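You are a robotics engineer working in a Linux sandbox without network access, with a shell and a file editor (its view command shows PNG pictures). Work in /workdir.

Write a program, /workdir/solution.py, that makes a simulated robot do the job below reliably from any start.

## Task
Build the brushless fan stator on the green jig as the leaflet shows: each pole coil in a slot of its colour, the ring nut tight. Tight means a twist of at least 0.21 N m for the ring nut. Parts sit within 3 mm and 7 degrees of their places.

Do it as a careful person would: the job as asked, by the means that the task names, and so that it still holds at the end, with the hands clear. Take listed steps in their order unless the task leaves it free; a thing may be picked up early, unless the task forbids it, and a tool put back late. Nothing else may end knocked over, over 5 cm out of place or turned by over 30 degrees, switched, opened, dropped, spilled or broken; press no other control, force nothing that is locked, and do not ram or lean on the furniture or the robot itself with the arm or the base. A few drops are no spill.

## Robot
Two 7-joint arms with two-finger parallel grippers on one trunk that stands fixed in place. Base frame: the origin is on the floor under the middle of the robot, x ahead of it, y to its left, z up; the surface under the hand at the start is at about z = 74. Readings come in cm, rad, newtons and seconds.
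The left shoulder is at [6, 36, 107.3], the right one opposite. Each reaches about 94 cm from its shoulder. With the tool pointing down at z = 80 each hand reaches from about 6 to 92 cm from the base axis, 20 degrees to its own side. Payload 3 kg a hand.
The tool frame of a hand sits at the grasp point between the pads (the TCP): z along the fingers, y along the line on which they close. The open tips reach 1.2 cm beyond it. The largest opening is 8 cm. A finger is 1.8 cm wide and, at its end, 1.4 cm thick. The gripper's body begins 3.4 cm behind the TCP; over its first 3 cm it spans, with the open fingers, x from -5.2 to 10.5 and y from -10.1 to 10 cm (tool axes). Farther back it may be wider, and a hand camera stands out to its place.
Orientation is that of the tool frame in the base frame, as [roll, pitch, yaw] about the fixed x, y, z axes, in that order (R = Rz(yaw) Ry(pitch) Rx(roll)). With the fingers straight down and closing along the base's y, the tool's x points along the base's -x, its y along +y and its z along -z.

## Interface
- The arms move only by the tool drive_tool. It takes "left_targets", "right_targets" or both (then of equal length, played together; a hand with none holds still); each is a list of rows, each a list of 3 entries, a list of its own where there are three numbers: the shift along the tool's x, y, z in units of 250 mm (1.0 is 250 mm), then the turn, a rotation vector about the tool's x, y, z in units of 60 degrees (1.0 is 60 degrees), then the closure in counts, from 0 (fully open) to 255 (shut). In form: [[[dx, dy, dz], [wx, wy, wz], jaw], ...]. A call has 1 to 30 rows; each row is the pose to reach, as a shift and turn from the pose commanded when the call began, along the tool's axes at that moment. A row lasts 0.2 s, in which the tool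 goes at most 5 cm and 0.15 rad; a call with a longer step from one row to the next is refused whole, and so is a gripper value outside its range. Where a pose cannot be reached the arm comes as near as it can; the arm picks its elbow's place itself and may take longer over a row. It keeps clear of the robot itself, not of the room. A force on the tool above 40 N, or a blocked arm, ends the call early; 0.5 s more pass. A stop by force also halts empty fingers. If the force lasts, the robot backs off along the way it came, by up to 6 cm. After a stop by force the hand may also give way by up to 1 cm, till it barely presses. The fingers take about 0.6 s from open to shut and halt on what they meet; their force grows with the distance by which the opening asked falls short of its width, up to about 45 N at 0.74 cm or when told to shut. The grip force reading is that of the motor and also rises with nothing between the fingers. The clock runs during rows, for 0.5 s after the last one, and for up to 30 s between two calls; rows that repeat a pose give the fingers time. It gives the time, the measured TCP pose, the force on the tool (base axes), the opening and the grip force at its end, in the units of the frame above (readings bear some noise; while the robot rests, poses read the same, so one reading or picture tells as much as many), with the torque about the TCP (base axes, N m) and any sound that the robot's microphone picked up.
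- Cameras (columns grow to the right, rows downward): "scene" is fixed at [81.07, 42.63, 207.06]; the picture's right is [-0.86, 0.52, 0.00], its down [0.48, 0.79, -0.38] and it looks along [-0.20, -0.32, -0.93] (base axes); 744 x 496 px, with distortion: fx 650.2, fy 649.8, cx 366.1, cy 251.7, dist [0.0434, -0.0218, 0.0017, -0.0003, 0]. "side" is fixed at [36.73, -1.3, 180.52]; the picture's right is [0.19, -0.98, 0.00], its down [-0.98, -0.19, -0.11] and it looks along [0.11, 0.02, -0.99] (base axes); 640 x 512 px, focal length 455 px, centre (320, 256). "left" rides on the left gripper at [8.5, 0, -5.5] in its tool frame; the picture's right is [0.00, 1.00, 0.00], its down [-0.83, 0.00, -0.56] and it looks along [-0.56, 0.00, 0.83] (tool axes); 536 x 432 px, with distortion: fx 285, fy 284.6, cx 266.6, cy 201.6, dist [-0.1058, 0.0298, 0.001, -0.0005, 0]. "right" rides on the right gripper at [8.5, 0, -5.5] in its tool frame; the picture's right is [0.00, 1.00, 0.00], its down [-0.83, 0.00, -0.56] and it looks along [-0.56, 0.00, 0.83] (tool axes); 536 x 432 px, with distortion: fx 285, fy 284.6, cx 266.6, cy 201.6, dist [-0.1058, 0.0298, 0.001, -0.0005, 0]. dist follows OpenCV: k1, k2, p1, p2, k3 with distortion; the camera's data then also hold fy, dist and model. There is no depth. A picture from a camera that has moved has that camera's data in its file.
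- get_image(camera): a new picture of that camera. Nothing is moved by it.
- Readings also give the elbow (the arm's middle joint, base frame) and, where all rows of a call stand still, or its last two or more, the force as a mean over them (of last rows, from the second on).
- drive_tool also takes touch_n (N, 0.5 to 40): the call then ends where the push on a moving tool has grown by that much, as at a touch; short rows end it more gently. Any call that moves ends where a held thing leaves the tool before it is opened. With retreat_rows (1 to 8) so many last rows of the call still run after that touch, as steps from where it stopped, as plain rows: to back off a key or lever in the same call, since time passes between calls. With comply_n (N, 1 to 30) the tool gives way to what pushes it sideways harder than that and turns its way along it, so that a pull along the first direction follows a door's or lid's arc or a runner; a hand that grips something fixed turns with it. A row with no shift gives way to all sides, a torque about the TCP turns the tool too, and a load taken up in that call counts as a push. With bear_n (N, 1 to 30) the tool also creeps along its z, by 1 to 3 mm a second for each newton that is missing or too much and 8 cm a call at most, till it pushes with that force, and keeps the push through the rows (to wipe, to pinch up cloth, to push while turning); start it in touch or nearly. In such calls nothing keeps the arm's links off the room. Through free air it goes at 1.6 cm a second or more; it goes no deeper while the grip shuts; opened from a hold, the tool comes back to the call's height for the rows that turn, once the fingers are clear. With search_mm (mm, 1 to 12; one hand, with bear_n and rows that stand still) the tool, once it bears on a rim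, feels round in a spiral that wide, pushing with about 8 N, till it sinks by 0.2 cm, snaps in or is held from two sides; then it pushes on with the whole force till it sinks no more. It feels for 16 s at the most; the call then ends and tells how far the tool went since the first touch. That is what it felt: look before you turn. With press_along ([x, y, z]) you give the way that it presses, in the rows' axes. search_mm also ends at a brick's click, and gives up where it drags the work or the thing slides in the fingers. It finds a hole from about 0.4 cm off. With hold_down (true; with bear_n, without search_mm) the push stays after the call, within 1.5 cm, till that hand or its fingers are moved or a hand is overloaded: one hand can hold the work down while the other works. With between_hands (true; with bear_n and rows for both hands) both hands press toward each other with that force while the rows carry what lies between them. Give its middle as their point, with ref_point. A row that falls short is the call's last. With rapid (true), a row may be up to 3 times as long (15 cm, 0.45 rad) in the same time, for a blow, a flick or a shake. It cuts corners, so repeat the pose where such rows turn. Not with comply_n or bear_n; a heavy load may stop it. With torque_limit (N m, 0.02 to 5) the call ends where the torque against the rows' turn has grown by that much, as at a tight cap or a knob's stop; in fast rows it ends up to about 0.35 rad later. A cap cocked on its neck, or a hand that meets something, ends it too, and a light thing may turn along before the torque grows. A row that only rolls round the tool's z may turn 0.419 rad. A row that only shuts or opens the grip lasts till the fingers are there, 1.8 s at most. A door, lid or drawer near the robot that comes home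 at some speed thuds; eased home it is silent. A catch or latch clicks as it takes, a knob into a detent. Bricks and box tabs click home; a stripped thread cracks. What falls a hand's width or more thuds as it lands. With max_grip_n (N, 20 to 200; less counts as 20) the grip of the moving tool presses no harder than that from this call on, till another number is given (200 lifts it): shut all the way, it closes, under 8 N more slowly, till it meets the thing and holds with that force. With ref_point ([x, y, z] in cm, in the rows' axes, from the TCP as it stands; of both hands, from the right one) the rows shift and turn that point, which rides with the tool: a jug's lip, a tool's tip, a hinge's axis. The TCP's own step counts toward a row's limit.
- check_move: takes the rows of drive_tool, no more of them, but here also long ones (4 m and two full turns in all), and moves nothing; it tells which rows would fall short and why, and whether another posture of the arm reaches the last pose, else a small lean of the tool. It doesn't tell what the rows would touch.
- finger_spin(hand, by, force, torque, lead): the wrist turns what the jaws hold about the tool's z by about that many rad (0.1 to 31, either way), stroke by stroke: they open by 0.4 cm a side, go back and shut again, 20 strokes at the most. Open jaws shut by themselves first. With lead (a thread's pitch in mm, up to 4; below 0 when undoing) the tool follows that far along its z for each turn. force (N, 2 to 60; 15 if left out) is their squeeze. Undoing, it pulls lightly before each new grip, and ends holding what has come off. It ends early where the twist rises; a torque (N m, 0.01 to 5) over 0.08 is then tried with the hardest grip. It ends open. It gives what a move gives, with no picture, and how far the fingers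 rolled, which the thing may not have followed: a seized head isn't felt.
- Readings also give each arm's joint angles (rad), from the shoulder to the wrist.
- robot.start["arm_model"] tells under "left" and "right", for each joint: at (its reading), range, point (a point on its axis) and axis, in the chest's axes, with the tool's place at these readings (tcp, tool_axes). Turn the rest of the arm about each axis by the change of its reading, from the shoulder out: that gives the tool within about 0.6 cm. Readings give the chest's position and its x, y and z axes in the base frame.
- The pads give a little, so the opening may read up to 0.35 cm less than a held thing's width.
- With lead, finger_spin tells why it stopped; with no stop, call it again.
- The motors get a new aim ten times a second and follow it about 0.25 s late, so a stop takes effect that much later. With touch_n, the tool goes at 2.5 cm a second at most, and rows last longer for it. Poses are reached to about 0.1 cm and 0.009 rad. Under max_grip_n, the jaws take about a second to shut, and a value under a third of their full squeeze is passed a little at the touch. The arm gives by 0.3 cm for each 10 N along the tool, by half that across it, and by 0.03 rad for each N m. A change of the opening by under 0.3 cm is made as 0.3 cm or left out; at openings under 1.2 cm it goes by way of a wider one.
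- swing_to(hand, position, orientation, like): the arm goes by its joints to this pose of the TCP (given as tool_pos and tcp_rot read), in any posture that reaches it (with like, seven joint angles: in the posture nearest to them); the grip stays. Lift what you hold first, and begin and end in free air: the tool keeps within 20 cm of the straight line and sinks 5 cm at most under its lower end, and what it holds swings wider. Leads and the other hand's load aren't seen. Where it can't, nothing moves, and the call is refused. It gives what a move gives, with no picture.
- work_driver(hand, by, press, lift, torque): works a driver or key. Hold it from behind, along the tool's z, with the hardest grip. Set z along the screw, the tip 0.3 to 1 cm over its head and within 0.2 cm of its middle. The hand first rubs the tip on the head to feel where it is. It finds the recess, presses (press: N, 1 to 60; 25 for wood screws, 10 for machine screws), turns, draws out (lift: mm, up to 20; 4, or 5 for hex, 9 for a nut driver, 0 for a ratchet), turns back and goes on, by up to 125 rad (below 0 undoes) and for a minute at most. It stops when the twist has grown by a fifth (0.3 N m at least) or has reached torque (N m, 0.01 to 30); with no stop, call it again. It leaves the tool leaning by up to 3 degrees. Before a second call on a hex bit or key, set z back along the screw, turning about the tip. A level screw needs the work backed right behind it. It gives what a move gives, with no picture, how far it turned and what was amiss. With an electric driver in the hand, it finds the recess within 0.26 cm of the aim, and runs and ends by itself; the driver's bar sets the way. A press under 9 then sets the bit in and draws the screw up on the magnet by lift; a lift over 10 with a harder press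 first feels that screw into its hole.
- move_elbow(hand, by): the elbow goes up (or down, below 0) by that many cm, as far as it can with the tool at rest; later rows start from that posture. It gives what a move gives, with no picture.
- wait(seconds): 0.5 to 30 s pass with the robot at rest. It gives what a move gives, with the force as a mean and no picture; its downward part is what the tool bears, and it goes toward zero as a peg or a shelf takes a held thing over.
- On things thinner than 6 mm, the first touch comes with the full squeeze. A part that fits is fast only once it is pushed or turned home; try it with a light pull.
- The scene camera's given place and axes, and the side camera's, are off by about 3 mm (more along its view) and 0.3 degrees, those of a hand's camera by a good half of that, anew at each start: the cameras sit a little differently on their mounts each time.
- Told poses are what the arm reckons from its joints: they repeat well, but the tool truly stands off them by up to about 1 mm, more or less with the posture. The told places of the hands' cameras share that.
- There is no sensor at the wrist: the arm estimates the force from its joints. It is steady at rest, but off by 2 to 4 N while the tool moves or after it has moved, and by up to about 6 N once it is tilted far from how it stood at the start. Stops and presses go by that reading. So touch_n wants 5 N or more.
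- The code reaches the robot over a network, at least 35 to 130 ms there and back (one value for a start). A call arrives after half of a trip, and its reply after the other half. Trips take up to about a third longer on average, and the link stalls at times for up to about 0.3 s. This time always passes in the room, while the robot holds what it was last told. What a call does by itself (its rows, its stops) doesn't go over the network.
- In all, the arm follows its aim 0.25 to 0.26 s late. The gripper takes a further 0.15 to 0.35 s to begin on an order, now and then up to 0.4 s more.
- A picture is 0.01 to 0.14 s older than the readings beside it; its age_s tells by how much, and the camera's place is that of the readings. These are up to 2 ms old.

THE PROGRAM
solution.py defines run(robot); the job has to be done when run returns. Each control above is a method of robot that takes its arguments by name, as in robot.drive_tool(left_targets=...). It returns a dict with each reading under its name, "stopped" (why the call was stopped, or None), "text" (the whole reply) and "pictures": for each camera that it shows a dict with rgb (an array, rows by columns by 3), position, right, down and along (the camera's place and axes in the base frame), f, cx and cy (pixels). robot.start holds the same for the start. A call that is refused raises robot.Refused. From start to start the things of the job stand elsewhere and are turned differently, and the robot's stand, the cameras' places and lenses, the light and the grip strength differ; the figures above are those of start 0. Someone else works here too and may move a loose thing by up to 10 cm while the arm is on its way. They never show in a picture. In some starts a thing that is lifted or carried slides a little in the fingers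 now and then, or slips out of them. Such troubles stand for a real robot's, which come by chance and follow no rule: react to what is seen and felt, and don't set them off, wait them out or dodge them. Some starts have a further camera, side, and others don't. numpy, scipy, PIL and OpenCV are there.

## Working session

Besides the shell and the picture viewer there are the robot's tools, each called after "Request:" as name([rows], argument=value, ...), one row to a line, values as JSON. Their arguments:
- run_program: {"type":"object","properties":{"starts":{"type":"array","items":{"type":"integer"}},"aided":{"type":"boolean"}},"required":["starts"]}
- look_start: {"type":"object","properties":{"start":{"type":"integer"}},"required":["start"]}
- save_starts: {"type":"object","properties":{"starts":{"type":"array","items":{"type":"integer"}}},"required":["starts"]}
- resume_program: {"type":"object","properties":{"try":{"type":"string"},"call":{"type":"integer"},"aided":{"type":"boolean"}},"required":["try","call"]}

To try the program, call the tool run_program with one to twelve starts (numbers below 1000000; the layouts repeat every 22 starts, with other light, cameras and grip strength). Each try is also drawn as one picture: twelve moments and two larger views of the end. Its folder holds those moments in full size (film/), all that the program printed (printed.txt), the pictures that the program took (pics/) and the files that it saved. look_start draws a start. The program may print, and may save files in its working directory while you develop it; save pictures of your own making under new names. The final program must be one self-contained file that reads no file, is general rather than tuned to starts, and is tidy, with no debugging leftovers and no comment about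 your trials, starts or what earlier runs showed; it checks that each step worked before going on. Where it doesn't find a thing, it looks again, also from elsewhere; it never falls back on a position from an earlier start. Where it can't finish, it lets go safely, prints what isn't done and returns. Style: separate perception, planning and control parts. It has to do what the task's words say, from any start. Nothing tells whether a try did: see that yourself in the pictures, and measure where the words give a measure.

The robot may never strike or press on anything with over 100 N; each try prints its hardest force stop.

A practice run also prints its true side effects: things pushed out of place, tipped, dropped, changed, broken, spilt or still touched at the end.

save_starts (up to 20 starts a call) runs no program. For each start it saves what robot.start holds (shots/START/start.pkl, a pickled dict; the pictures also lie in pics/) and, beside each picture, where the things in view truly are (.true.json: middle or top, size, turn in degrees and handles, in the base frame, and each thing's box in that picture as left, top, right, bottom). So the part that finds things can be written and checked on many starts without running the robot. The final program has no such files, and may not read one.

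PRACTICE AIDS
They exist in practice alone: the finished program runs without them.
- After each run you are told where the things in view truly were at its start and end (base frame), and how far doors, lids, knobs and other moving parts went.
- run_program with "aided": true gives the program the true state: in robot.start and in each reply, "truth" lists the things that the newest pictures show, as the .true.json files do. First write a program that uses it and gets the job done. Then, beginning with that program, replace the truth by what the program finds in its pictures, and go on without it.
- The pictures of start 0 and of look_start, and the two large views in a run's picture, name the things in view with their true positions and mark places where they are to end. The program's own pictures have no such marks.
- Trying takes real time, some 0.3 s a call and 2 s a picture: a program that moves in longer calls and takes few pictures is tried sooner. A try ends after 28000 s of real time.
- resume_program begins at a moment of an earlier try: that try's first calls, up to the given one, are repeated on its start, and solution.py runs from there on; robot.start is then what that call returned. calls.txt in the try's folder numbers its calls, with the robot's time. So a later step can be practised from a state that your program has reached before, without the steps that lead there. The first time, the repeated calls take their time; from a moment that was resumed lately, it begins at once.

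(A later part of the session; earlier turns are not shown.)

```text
truly, parts that move: spares box left lid wing turns from 90 (shut) to 0 (open) degrees: 0 at the start, 0 to 0 on the way, 0 at the end; spares box lid flap turns from 90 (shut) to 0 (open) degrees: 0 at the start, 0 to 0 on the way, 0 at the end; spares box lid turns from 90 (shut) to 0 (open) degrees: 0 at the start, 0 to 0 on the way, 0 at the end; spares box right lid wing turns from 90 (shut) to 0 (open) degrees: 0 at the start, 0 to 0 on the way, 0 at the end; spares box left back ear turns from 90 (shut) to 0 (open) degrees: 0 at the start, 0 to 0 on the way, 0 at the end; spares box left side turns from 90 (shut) to 0 (open) degrees: 0 at the start, 0 to 0 on the way, 0 at the end; spares box left front ear turns from 90 (shut) to 0 (open) degrees: -0 at the start, -0 to -0 on the way, -0 at the end
Setback with the red coil: the fingers didn't get hold of it
The stator is built and its ring nut is tight.

start 58: the program ran to its end; ended at 759 s after 280 calls; force stops 0; side effects: none; picture: runs/029_start58/film.png
truly, at the start (base frame, cm): red pole coil middle [59.9, -20.8, 75.5], turned 18.0 degrees; yellow pole coil middle [61.6, 22.2, 75.5], turned 36.0 degrees; blue pole coil middle [69.0, -21.5, 75.5], turned 139.0 degrees; red pole coil middle [47.0, 18.3, 75.5], turned 170.0 degrees; yellow pole coil middle [66.2, 13.8, 75.5], turned 140.0 degrees; blue pole coil middle [60.8, 4.6, 75.5], turned 29.0 degrees; clamp disc middle [70.1, 5.7, 74.7], turned -7.0 degrees; nylon spacer middle [49.8, -24.4, 74.6], turned 124.0 degrees; driver board middle [46.4, -12.9, 74.7], turned -169.0 degrees; ring nut middle [56.3, -13.4, 74.7], turned 108.0 degrees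; spares box lid flap middle [44.7, 26.9, 74.1], turned to 0.0 degrees (shut 90.0, open 0.0); stator hub middle [65.7, -7.0, 80.0], turned -90.0 degrees; spares box left lid wing middle [55.2, 36.2, 74.1], turned to 0.0 degrees (shut 90.0, open 0.0); spares box lid middle [44.7, 36.5, 74.1], turned to 0.0 degrees (shut 90.0, open 0.0); top cover middle [61.9, -52.5, 76.0], turned -90.0 degrees; spares box right lid wing middle [34.2, 36.2, 74.1], turned to 0.0 degrees (shut 90.0, open 0.0)
truly, at the end (base frame, cm): red pole coil middle [65.7, -3.0, 78.9], turned 91.0 degrees; yellow pole coil middle [69.2, -9.1, 78.9], turned -31.0 degrees; blue pole coil middle [69.2, -5.0, 78.9], turned 30.0 degrees; red pole coil middle [65.7, -11.1, 78.9], turned -89.0 degrees; yellow pole coil middle [62.2, -5.0, 78.9], turned 149.0 degrees; blue pole coil middle [62.2, -9.0, 78.9], turned -150.0 degrees; clamp disc middle [65.7, -7.0, 80.3], turned -6.0 degrees; nylon spacer middle [65.7, -7.0, 81.6], turned 125.0 degrees; driver board middle [65.7, -7.0, 82.9], turned -146.0 degrees; ring nut middle [65.7, -7.0, 84.3], turned 121.0 degrees; leaflet middle [76.6, 59.0, 87.3], turned -90.0 degrees; top cover middle [61.9, -52.5, 76.0], turned -90.0 degrees; wound fan stator middle [76.7, -60.5, 82.5], turned -90.0 degrees; rotor ring middle [76.7, -44.5, 74.8], turned -90.0 degrees; wooden stator ring middle [76.7, -60.5, 75.0], turned -90.0 degrees; spares box left side middle [56.3, 57.2, 74.1], turned to 0.0 degrees (shut 90.0, open 0.0)
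truly, parts that move: spares box lid flap turns from 90 (shut) to 0 (open) degrees: 0 at the start, 0 to 0 on the way, 0 at the end; spares box left lid wing turns from 90 (shut) to 0 (open) degrees: 0 at the start, 0 to 0 on the way, 0 at the end; spares box lid turns from 90 (shut) to 0 (open) degrees: 0 at the start, 0 to 0 on the way, 0 at the end; spares box right lid wing turns from 90 (shut) to 0 (open) degrees: 0 at the start, 0 to 0 on the way, 0 at the end; spares box left back ear turns from 90 (shut) to 0 (open) degrees: 0 at the start, 0 to 0 on the way, 0 at the end; spares box left side turns from 90 (shut) to 0 (open) degrees: 0 at the start, 0 to 0 on the way, 0 at the end; spares box left front ear turns from 90 (shut) to 0 (open) degrees: -0 at the start, -0 to -0 on the way, -0 at the end; spares box back wall turns from 90 (shut) to 0 (open) degrees: -0 at the start, -0 to -0 on the way, -0 at the end
Setback with the yellow coil: stopped in row 9 (right hand): the held thing left the tool; the commanded pose is now the measured one
The stator is built and its ring nut is tight.

start 59: the program ran to its end; ended at 712 s after 252 calls; force stops 0; side effects: none; picture: runs/029_start59/film.png
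truly, at the start (base frame, cm): red pole coil middle [43.4, 3.0, 75.5], turned -43.0 degrees; yellow pole coil middle [69.4, 9.7, 75.5], turned -62.0 degrees; blue pole coil middle [68.6, 26.7, 75.5], turned -123.0 degrees; red pole coil middle [46.2, 12.8, 75.5], turned -15.0 degrees; yellow pole coil middle [59.6, 7.2, 75.5], turned 111.0 degrees; blue pole coil middle [51.0, 2.9, 75.5], turned 101.0 degrees; clamp disc middle [44.6, -6.7, 74.7], turned 39.0 degrees; nylon spacer middle [47.1, -21.4, 74.6], turned 147.0 degrees; driver board middle [72.2, -17.9, 74.7], turned -23.0 degrees; ring nut middle [52.7, -26.3, 74.7], turned -27.0 degrees; stator hub middle [65.7, -2.0, 80.0], turned -90.0 degrees; spares box lid flap middle [44.7, 31.9, 74.1], turned to 0.0 degrees (shut 90.0, open 0.0); top cover middle [61.9, -47.5, 76.0], turned -90.0 degrees; spares box left lid wing middle [55.2, 41.2, 74.1], turned to 0.0 degrees (shut 90.0, open 0.0); spares box lid middle [44.7, 41.5, 74.1], turned to 0.0 degrees (shut 90.0, open 0.0); rotor ring middle [76.7, -39.5, 74.8], turned -90.0 degrees
truly, at the end (base frame, cm): red pole coil middle [65.7, -6.0, 78.9], turned -89.0 degrees; yellow pole coil middle [69.2, -4.0, 78.9], turned -30.0 degrees; blue pole coil middle [62.2, -4.0, 78.9], turned -150.0 degrees; red pole coil middle [65.7, 2.1, 78.9], turned 90.0 degrees; yellow pole coil middle [62.2, 0.1, 78.9], turned 149.0 degrees; blue pole coil middle [69.2, 0.0, 78.9], turned 31.0 degrees; clamp disc middle [65.8, -2.0, 80.3], turned 40.0 degrees; nylon spacer middle [65.8, -2.0, 81.6], turned 148.0 degrees; driver board middle [65.7, -2.0, 82.9], turned -27.0 degrees; ring nut middle [65.7, -2.0, 84.3], turned -41.0 degrees; leaflet middle [76.6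, 64.0, 87.3], turned -90.0 degrees; wound fan stator middle [76.7, -55.5, 82.5], turned -90.0 degrees; top cover middle [61.9, -47.5, 76.0], turned -90.0 degrees; wooden stator ring middle [76.7, -55.5, 75.0], turned -90.0 degrees; spares box left back ear middle [56.2, 51.6, 74.1], turned to 0.0 degrees (shut 90.0, open 0.0); bottom cover middle [64.1, -68.0, 77.1], turned -90.0 degrees
truly, parts that move: spares box lid flap turns from 90 (shut) to 0 (open) degrees: 0 at the start, 0 to 0 on the way, 0 at the end; spares box left lid wing turns from 90 (shut) to 0 (open) degrees: 0 at the start, 0 to 0 on the way, 0 at the end; spares box lid turns from 90 (shut) to 0 (open) degrees: 0 at the start, 0 to 0 on the way, 0 at the end; spares box left back ear turns from 90 (shut) to 0 (open) degrees: 0 at the start, 0 to 0 on the way, 0 at the end; spares box back wall turns from 90 (shut) to 0 (open) degrees: -0 at the start, -0 to -0 on the way, -0 at the end; spares box left side turns from 90 (shut) to 0 (open) degrees: 0 at the start, 0 to 0 on the way, 0 at the end; spares box right lid wing turns from 90 (shut) to 0 (open) degrees: 0 at the start, 0 to 0 on the way, 0 at the end
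Setback with the red coil: stopped in row 4 (left hand): the held thing left the tool; the commanded pose is now the measured one
The stator is built and its ring nut is tight.

start 60: the program ran to its end; ended at 628 s after 241 calls; force stops 0; side effects: none; picture: runs/029_start60/film.png
truly, at the start (base frame, cm): red pole coil middle [77.7, -25.8, 75.5], turned 91.0 degrees; yellow pole coil middle [47.7, -19.7, 75.5], turned 32.0 degrees; blue pole coil middle [60.5, -7.7, 75.5], turned 4.0 degrees; red pole coil middle [70.1, 4.3, 75.5], turned 161.0 degrees; yellow pole coil middle [51.2, 9.5, 75.5], turned 150.0 degrees; blue pole coil middle [51.2, -4.8, 75.5], turned 177.0 degrees; clamp disc middle [50.9, -41.2, 74.7], turned -107.0 degrees; nylon spacer middle [66.3, -27.6, 74.6], turned -75.0 degrees; driver board middle [74.5, -38.2, 74.7], turned 164.0 degrees; ring nut middle [71.2, -6.3, 74.7], turned -142.0 degrees; spares box lid flap middle [44.7, 16.9, 74.1], turned to 0.0 degrees (shut 90.0, open 0.0); spares box lid middle [44.7, 26.5, 74.1], turned to 0.0 degrees (shut 90.0, open 0.0); spares box left lid wing middle [55.3, 26.2, 74.1], turned to 0.0 degrees (shut 90.0, open 0.0); spares box right lid wing middle [34.2, 26.2, 74.1], turned to 0.0 degrees (shut 90.0, open 0.0); stator hub middle [65.7, -17.0, 80.0], turned -90.0 degrees; spares box back wall middle [44.7, 36.6, 74.1], turned to -0.0 degrees (shut 90.0, open 0.0)
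truly, at the end (base frame, cm): red pole coil middle [65.7, -21.0, 78.9], turned -90.0 degrees; yellow pole coil middle [69.2, -19.0, 78.9], turned -29.0 degrees; blue pole coil middle [62.2, -19.0, 78.9], turned -150.0 degrees; red pole coil middle [65.7, -12.9, 78.9], turned 90.0 degrees; yellow pole coil middle [62.2, -14.9, 78.9], turned 150.0 degrees; blue pole coil middle [69.2, -15.0, 78.9], turned 31.0 degrees; clamp disc middle [65.7, -17.0, 80.3], turned -107.0 degrees; nylon spacer middle [65.7, -17.0, 81.6], turned -75.0 degrees; driver board middle [65.7, -17.0, 82.9], turned 153.0 degrees; ring nut middle [65.7, -17.0, 84.3], turned 173.0 degrees; leaflet middle [76.6, 49.0, 87.3], turned -90.0 degrees; top cover middle [61.9, -62.5, 76.0], turned -90.0 degrees; rotor ring middle [76.7, -54.5, 74.8], turned -90.0 degrees; spares box left side middle [56.3, 47.2, 74.1], turned to 0.0 degrees (shut 90.0, open 0.0); spares box left front ear middle [56.3, 57.9, 74.1], turned to -0.0 degrees (shut 90.0, open 0.0); wound fan stator middle [76.7, -70.5, 82.5], turned -90.0 degrees
truly, parts that move: spares box lid flap turns from 90 (shut) to 0 (open) degrees: 0 at the start, 0 to 0 on the way, 0 at the end; spares box lid turns from 90 (shut) to 0 (open) degrees: 0 at the start, 0 to 0 on the way, 0 at the end; spares box left lid wing turns from 90 (shut) to 0 (open) degrees: 0 at the start, 0 to 0 on the way, 0 at the end; spares box right lid wing turns from 90 (shut) to 0 (open) degrees: 0 at the start, 0 to 0 on the way, 0 at the end; spares box back wall turns from 90 (shut) to 0 (open) degrees: -0 at the start, -0 to -0 on the way, -0 at the end; spares box left back ear turns from 90 (shut) to 0 (open) degrees: 0 at the start, 0 to 0 on the way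, 0 at the end; spares box left side turns from 90 (shut) to 0 (open) degrees: 0 at the start, 0 to 0 on the way, 0 at the end; spares box left front ear turns from 90 (shut) to 0 (open) degrees: -0 at the start, -0 to -0 on the way, -0 at the end
The stator is built and its ring nut is tight.

start 62: the program ran to its end; ended at 717 s after 269 calls; force stops 0; side effects: none; picture: runs/029_start62/film.png
truly, at the start (base frame, cm): red pole coil middle [85.2, -7.5, 75.5], turned 119.0 degrees; yellow pole coil middle [53.3, -21.3, 75.5], turned -95.0 degrees; blue pole coil middle [59.6, 14.4, 75.5], turned -147.0 degrees; red pole coil middle [77.6, -4.2, 75.5], turned 34.0 degrees; yellow pole coil middle [77.5, 15.3, 75.5], turned 37.0 degrees; blue pole coil middle [85.6, 5.7, 75.5], turned -22.0 degrees; clamp disc middle [70.1, -27.3, 74.7], turned -22.0 degrees; nylon spacer middle [57.7, -29.4, 74.6], turned -114.0 degrees; driver board middle [81.9, -22.7, 74.7], turned 101.0 degrees; ring nut middle [69.8, -1.4, 74.7], turned 17.0 degrees; spares box lid flap middle [49.7, 21.9, 74.1], turned to 0.0 degrees (shut 90.0, open 0.0); spares box left lid wing middle [60.2, 31.2, 74.1], turned to 0.0 degrees (shut 90.0, open 0.0); spares box lid middle [49.7, 31.5, 74.1], turned to 0.0 degrees (shut 90.0, open 0.0); stator hub middle [70.7, -12.0, 80.0], turned -90.0 degrees; spares box left back ear middle [61.2, 41.6, 74.1], turned to 0.0 degrees (shut 90.0, open 0.0); spares box right lid wing middle [39.2, 31.2, 74.1], turned to 0.0 degrees (shut 90.0, open 0.0)
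truly, at the end (base frame, cm): red pole coil middle [70.7, -16.0, 78.9], turned -89.0 degrees; yellow pole coil middle [74.2, -14.1, 78.9], turned -31.0 degrees; blue pole coil middle [67.1, -14.0, 78.9], turned -149.0 degrees; red pole coil middle [70.7, -7.9, 78.9], turned 91.0 degrees; yellow pole coil middle [67.2, -9.9, 78.9], turned 150.0 degrees; blue pole coil middle [74.2, -10.0, 78.9], turned 31.0 degrees; clamp disc middle [70.7, -12.0, 80.3], turned -26.0 degrees; nylon spacer middle [70.7, -12.0, 81.6], turned -122.0 degrees; driver board middle [70.7, -12.0, 82.9], turned 149.0 degrees; ring nut middle [70.7, -12.0, 84.3], turned 4.0 degrees; leaflet middle [81.6, 54.0, 87.3], turned -90.0 degrees; top cover middle [66.9, -57.5, 76.0], turned -90.0 degrees; spares box left side middle [61.3, 52.2, 74.1], turned to 0.0 degrees (shut 90.0, open 0.0); spares box left back ear middle [61.2, 41.6, 74.1], turned to 0.0 degrees (shut 90.0, open 0.0); spares box left front ear middle [61.3, 62.9, 74.1], turned to -0.0 degrees (shut 90.0, open 0.0); rotor ring middle [81.7, -49.5, 74.8], turned -90.0 degrees
truly, parts that move: spares box lid flap turns from 90 (shut) to 0 (open) degrees: 0 at the start, 0 to 0 on the way, 0 at the end; spares box left lid wing turns from 90 (shut) to 0 (open) degrees: 0 at the start, 0 to 0 on the way, 0 at the end; spares box lid turns from 90 (shut) to 0 (open) degrees: 0 at the start, 0 to 0 on the way, 0 at the end; spares box left back ear turns from 90 (shut) to 0 (open) degrees: 0 at the start, 0 to 0 on the way, 0 at the end; spares box right lid wing turns from 90 (shut) to 0 (open) degrees: 0 at the start, 0 to 0 on the way, 0 at the end; spares box left side turns from 90 (shut) to 0 (open) degrees: 0 at the start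, 0 to 0 on the way, 0 at the end; spares box left front ear turns from 90 (shut) to 0 (open) degrees: -0 at the start, -0 to -0 on the way, -0 at the end; spares box back wall turns from 90 (shut) to 0 (open) degrees: -0 at the start, -0 to -0 on the way, -0 at the end
Setback with the blue coil: stopped in row 7 (left hand): the held thing left the tool; the commanded pose is now the measured one
Setback with the blue coil: the fingers didn't get hold of it
The stator is built and its ring nut is tight.

start 63: the program ran to its end; ended at 607 s after 208 calls; force stops 0; side effects: none; picture: runs/029_start63/film.png
truly, at the start (base frame, cm): red pole coil middle [76.0, 12.9, 75.5], turned -89.0 degrees; yellow pole coil middle [55.3, 12.4, 75.5], turned 119.0 degrees; blue pole coil middle [72.6, 22.5, 75.5], turned 176.0 degrees; red pole coil middle [65.1, 16.7, 75.5], turned -141.0 degrees; yellow pole coil middle [43.1, 12.1, 75.5], turned 120.0 degrees; blue pole coil middle [54.8, 25.3, 75.5], turned 33.0 degrees; clamp disc middle [61.6, -13.3, 74.7], turned -149.0 degrees; nylon spacer middle [68.9, -6.3, 74.6], turned 11.0 degrees; driver board middle [77.5, -8.4, 74.7], turned -166.0 degrees; ring nut middle [75.6, -21.7, 74.7], turned -13.0 degrees; spares box lid flap middle [44.7, 36.9, 74.1], turned to 0.0 degrees (shut 90.0, open 0.0); spares box left lid wing middle [55.2, 46.2, 74.1], turned to 0.0 degrees (shut 90.0, open 0.0); spares box lid middle [44.7, 46.5, 74.1], turned to 0.0 degrees (shut 90.0, open 0.0); spares box right lid wing middle [34.2, 46.2, 74.1], turned to 0.0 degrees (shut 90.0, open 0.0); top cover middle [61.9, -42.5, 76.0], turned -90.0 degrees; stator hub middle [65.7, 3.0, 80.0], turned -90.0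 degrees
truly, at the end (base frame, cm): red pole coil middle [65.7, 7.1, 78.9], turned 90.0 degrees; yellow pole coil middle [62.2, 5.1, 78.9], turned 150.0 degrees; blue pole coil middle [62.2, 1.0, 78.9], turned -150.0 degrees; red pole coil middle [65.6, -1.0, 78.9], turned -90.0 degrees; yellow pole coil middle [69.2, 0.9, 78.9], turned -31.0 degrees; blue pole coil middle [69.2, 5.0, 78.9], turned 30.0 degrees; clamp disc middle [65.7, 3.1, 80.3], turned -149.0 degrees; nylon spacer middle [65.7, 3.0, 81.6], turned 12.0 degrees; driver board middle [65.7, 3.0, 82.9], turned -89.0 degrees; ring nut middle [65.7, 3.0, 84.3], turned -28.0 degrees; wound fan stator middle [76.7, -50.5, 82.5], turned -90.0 degrees; leaflet middle [76.6, 69.0, 87.3], turned -90.0 degrees; top cover middle [61.9, -42.5, 76.0], turned -90.0 degrees; bottom cover middle [64.1, -63.0, 77.1], turned -90.0 degrees; wooden stator ring middle [76.7, -50.5, 75.0], turned -90.0 degrees; spares box left back ear middle [56.2, 56.6, 74.1], turned to 0.0 degrees (shut 90.0, open 0.0)
truly, parts that move: spares box lid flap turns from 90 (shut) to 0 (open) degrees: 0 at the start, 0 to 0 on the way, 0 at the end; spares box left lid wing turns from 90 (shut) to 0 (open) degrees: 0 at the start, 0 to 0 on the way, 0 at the end; spares box lid turns from 90 (shut) to 0 (open) degrees: 0 at the start, 0 to 0 on the way, 0 at the end; spares box right lid wing turns from 90 (shut) to 0 (open) degrees: 0 at the start, 0 to 0 on the way, 0 at the end; spares box left side turns from 90 (shut) to 0 (open) degrees: 0 at the start, 0 to 0 on the way, 0 at the end; spares box back wall turns from 90 (shut) to 0 (open) degrees: -0 at the start, -0 to -0 on the way, -0 at the end; spares box left back ear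 turns from 90 (shut) to 0 (open) degrees: 0 at the start, 0 to 0 on the way, 0 at the end
The stator is built and its ring nut is tight.
```

```bash
cd /workdir; ls runs | tail -15; ls runs/029_start56; cmp solution.py my/sol.py && echo same; wc -l solution.py; python3 -m py_compile solution.py && echo ok; grep -n "open(\|pickle\|truth\|imwrite\|np.save\|np.load" solution.py | head
```

```text
028_start50
028_start61
028_start83
029_start51
029_start52
029_start53
029_start54
029_start55
029_start56
029_start57
029_start58
029_start59
029_start60
029_start62
029_start63
calls.txt
film
film.png
pics
printed.txt
solution.py
same
1886 solution.py
ok
692:    def in_the_open(self, xy, radius):
795:                 for xy in self.spots_on_table(view, grid, kind) if self.table.in_the_open(xy, kind.radius)]
```

View /workdir/runs/029_start56/film.png

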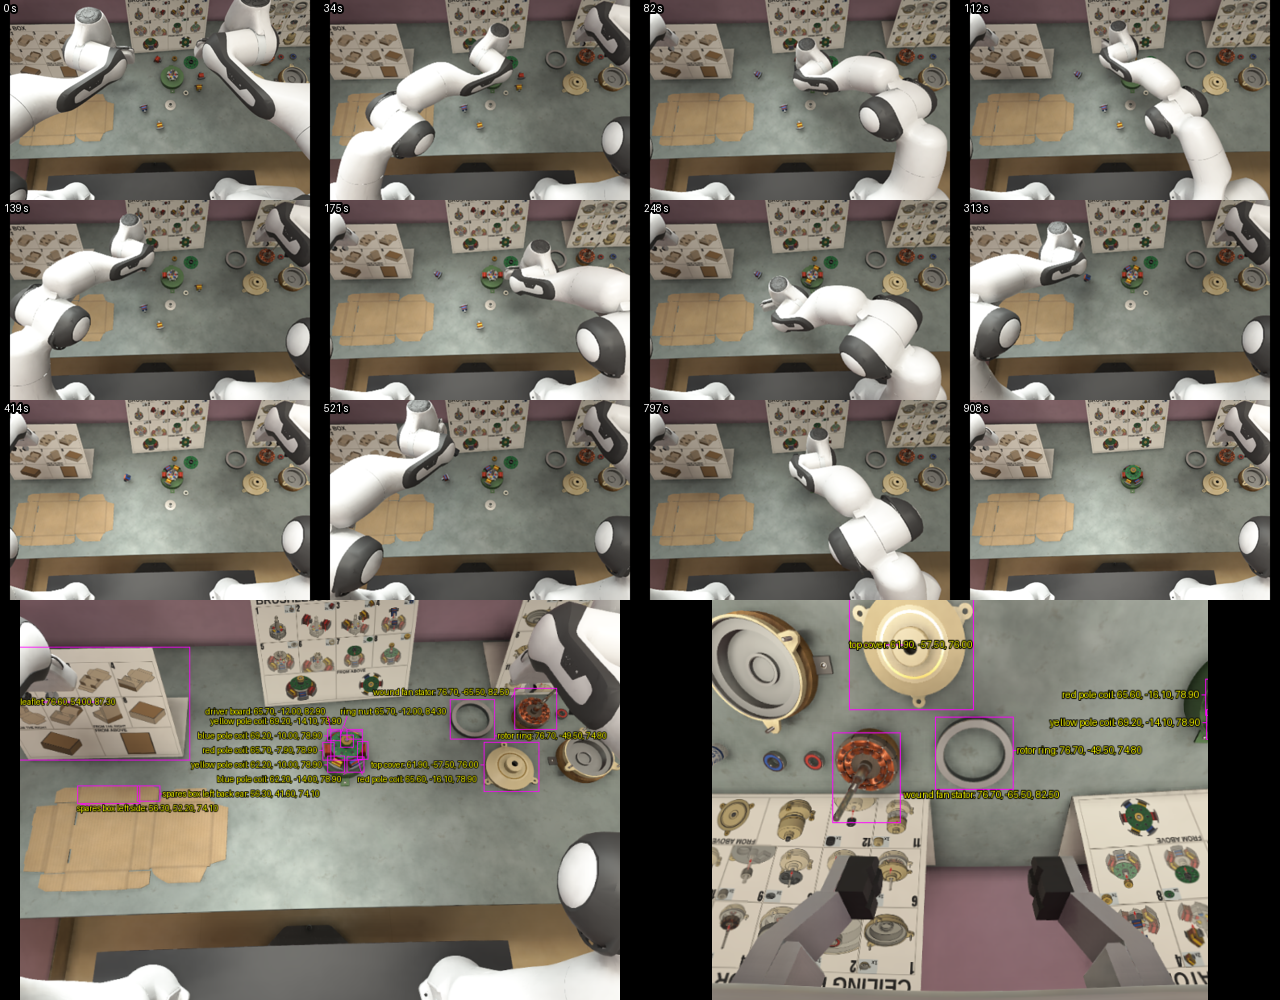

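```bash
cd /workdir; for d in runs/029_start*; do echo "== $d"; cat $d/printed.txt; cmp $d/solution.py solution.py; done
```

```text
== runs/029_start51
The stator is built and its ring nut is tight.
== runs/029_start52
The stator is built and its ring nut is tight.
== runs/029_start53
The stator is built and its ring nut is tight.
== runs/029_start54
Setback with the yellow coil: stopped in row 4 (right hand): the held thing left the tool; the commanded pose is now the measured one
Setback with the yellow coil: stopped in row 8 (right hand): the held thing left the tool; the commanded pose is now the measured one
The stator is built and its ring nut is tight.
== runs/029_start55
Setback with the red coil: the fingers didn't get hold of it
Setback with the clamp disc: stopped in row 4 (right hand): the held thing left the tool; the commanded pose is now the measured one
The stator is built and its ring nut is tight.
== runs/029_start56
Setback with the blue coil: stopped in row 4 (right hand): the held thing left the tool; the commanded pose is now the measured one
Setback with the blue coil: stopped in row 5 (left hand): the held thing left the tool; the commanded pose is now the measured one
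Setback with the driver board: stopped in row 7 (right hand): the held thing left the tool; the commanded pose is now the measured one
The stator is built and its ring nut is tight.
== runs/029_start57
Setback with the red coil: the fingers didn't get hold of it
The stator is built and its ring nut is tight.
== runs/029_start58
Setback with the yellow coil: stopped in row 9 (right hand): the held thing left the tool; the commanded pose is now the measured one
The stator is built and its ring nut is tight.
== runs/029_start59
Setback with the red coil: stopped in row 4 (left hand): the held thing left the tool; the commanded pose is now the measured one
The stator is built and its ring nut is tight.
== runs/029_start60
The stator is built and its ring nut is tight.
== runs/029_start62
Setback with the blue coil: stopped in row 7 (left hand): the held thing left the tool; the commanded pose is now the measured one
Setback with the blue coil: the fingers didn't get hold of it
The stator is built and its ring nut is tight.
== runs/029_start63
The stator is built and its ring nut is tight.
```

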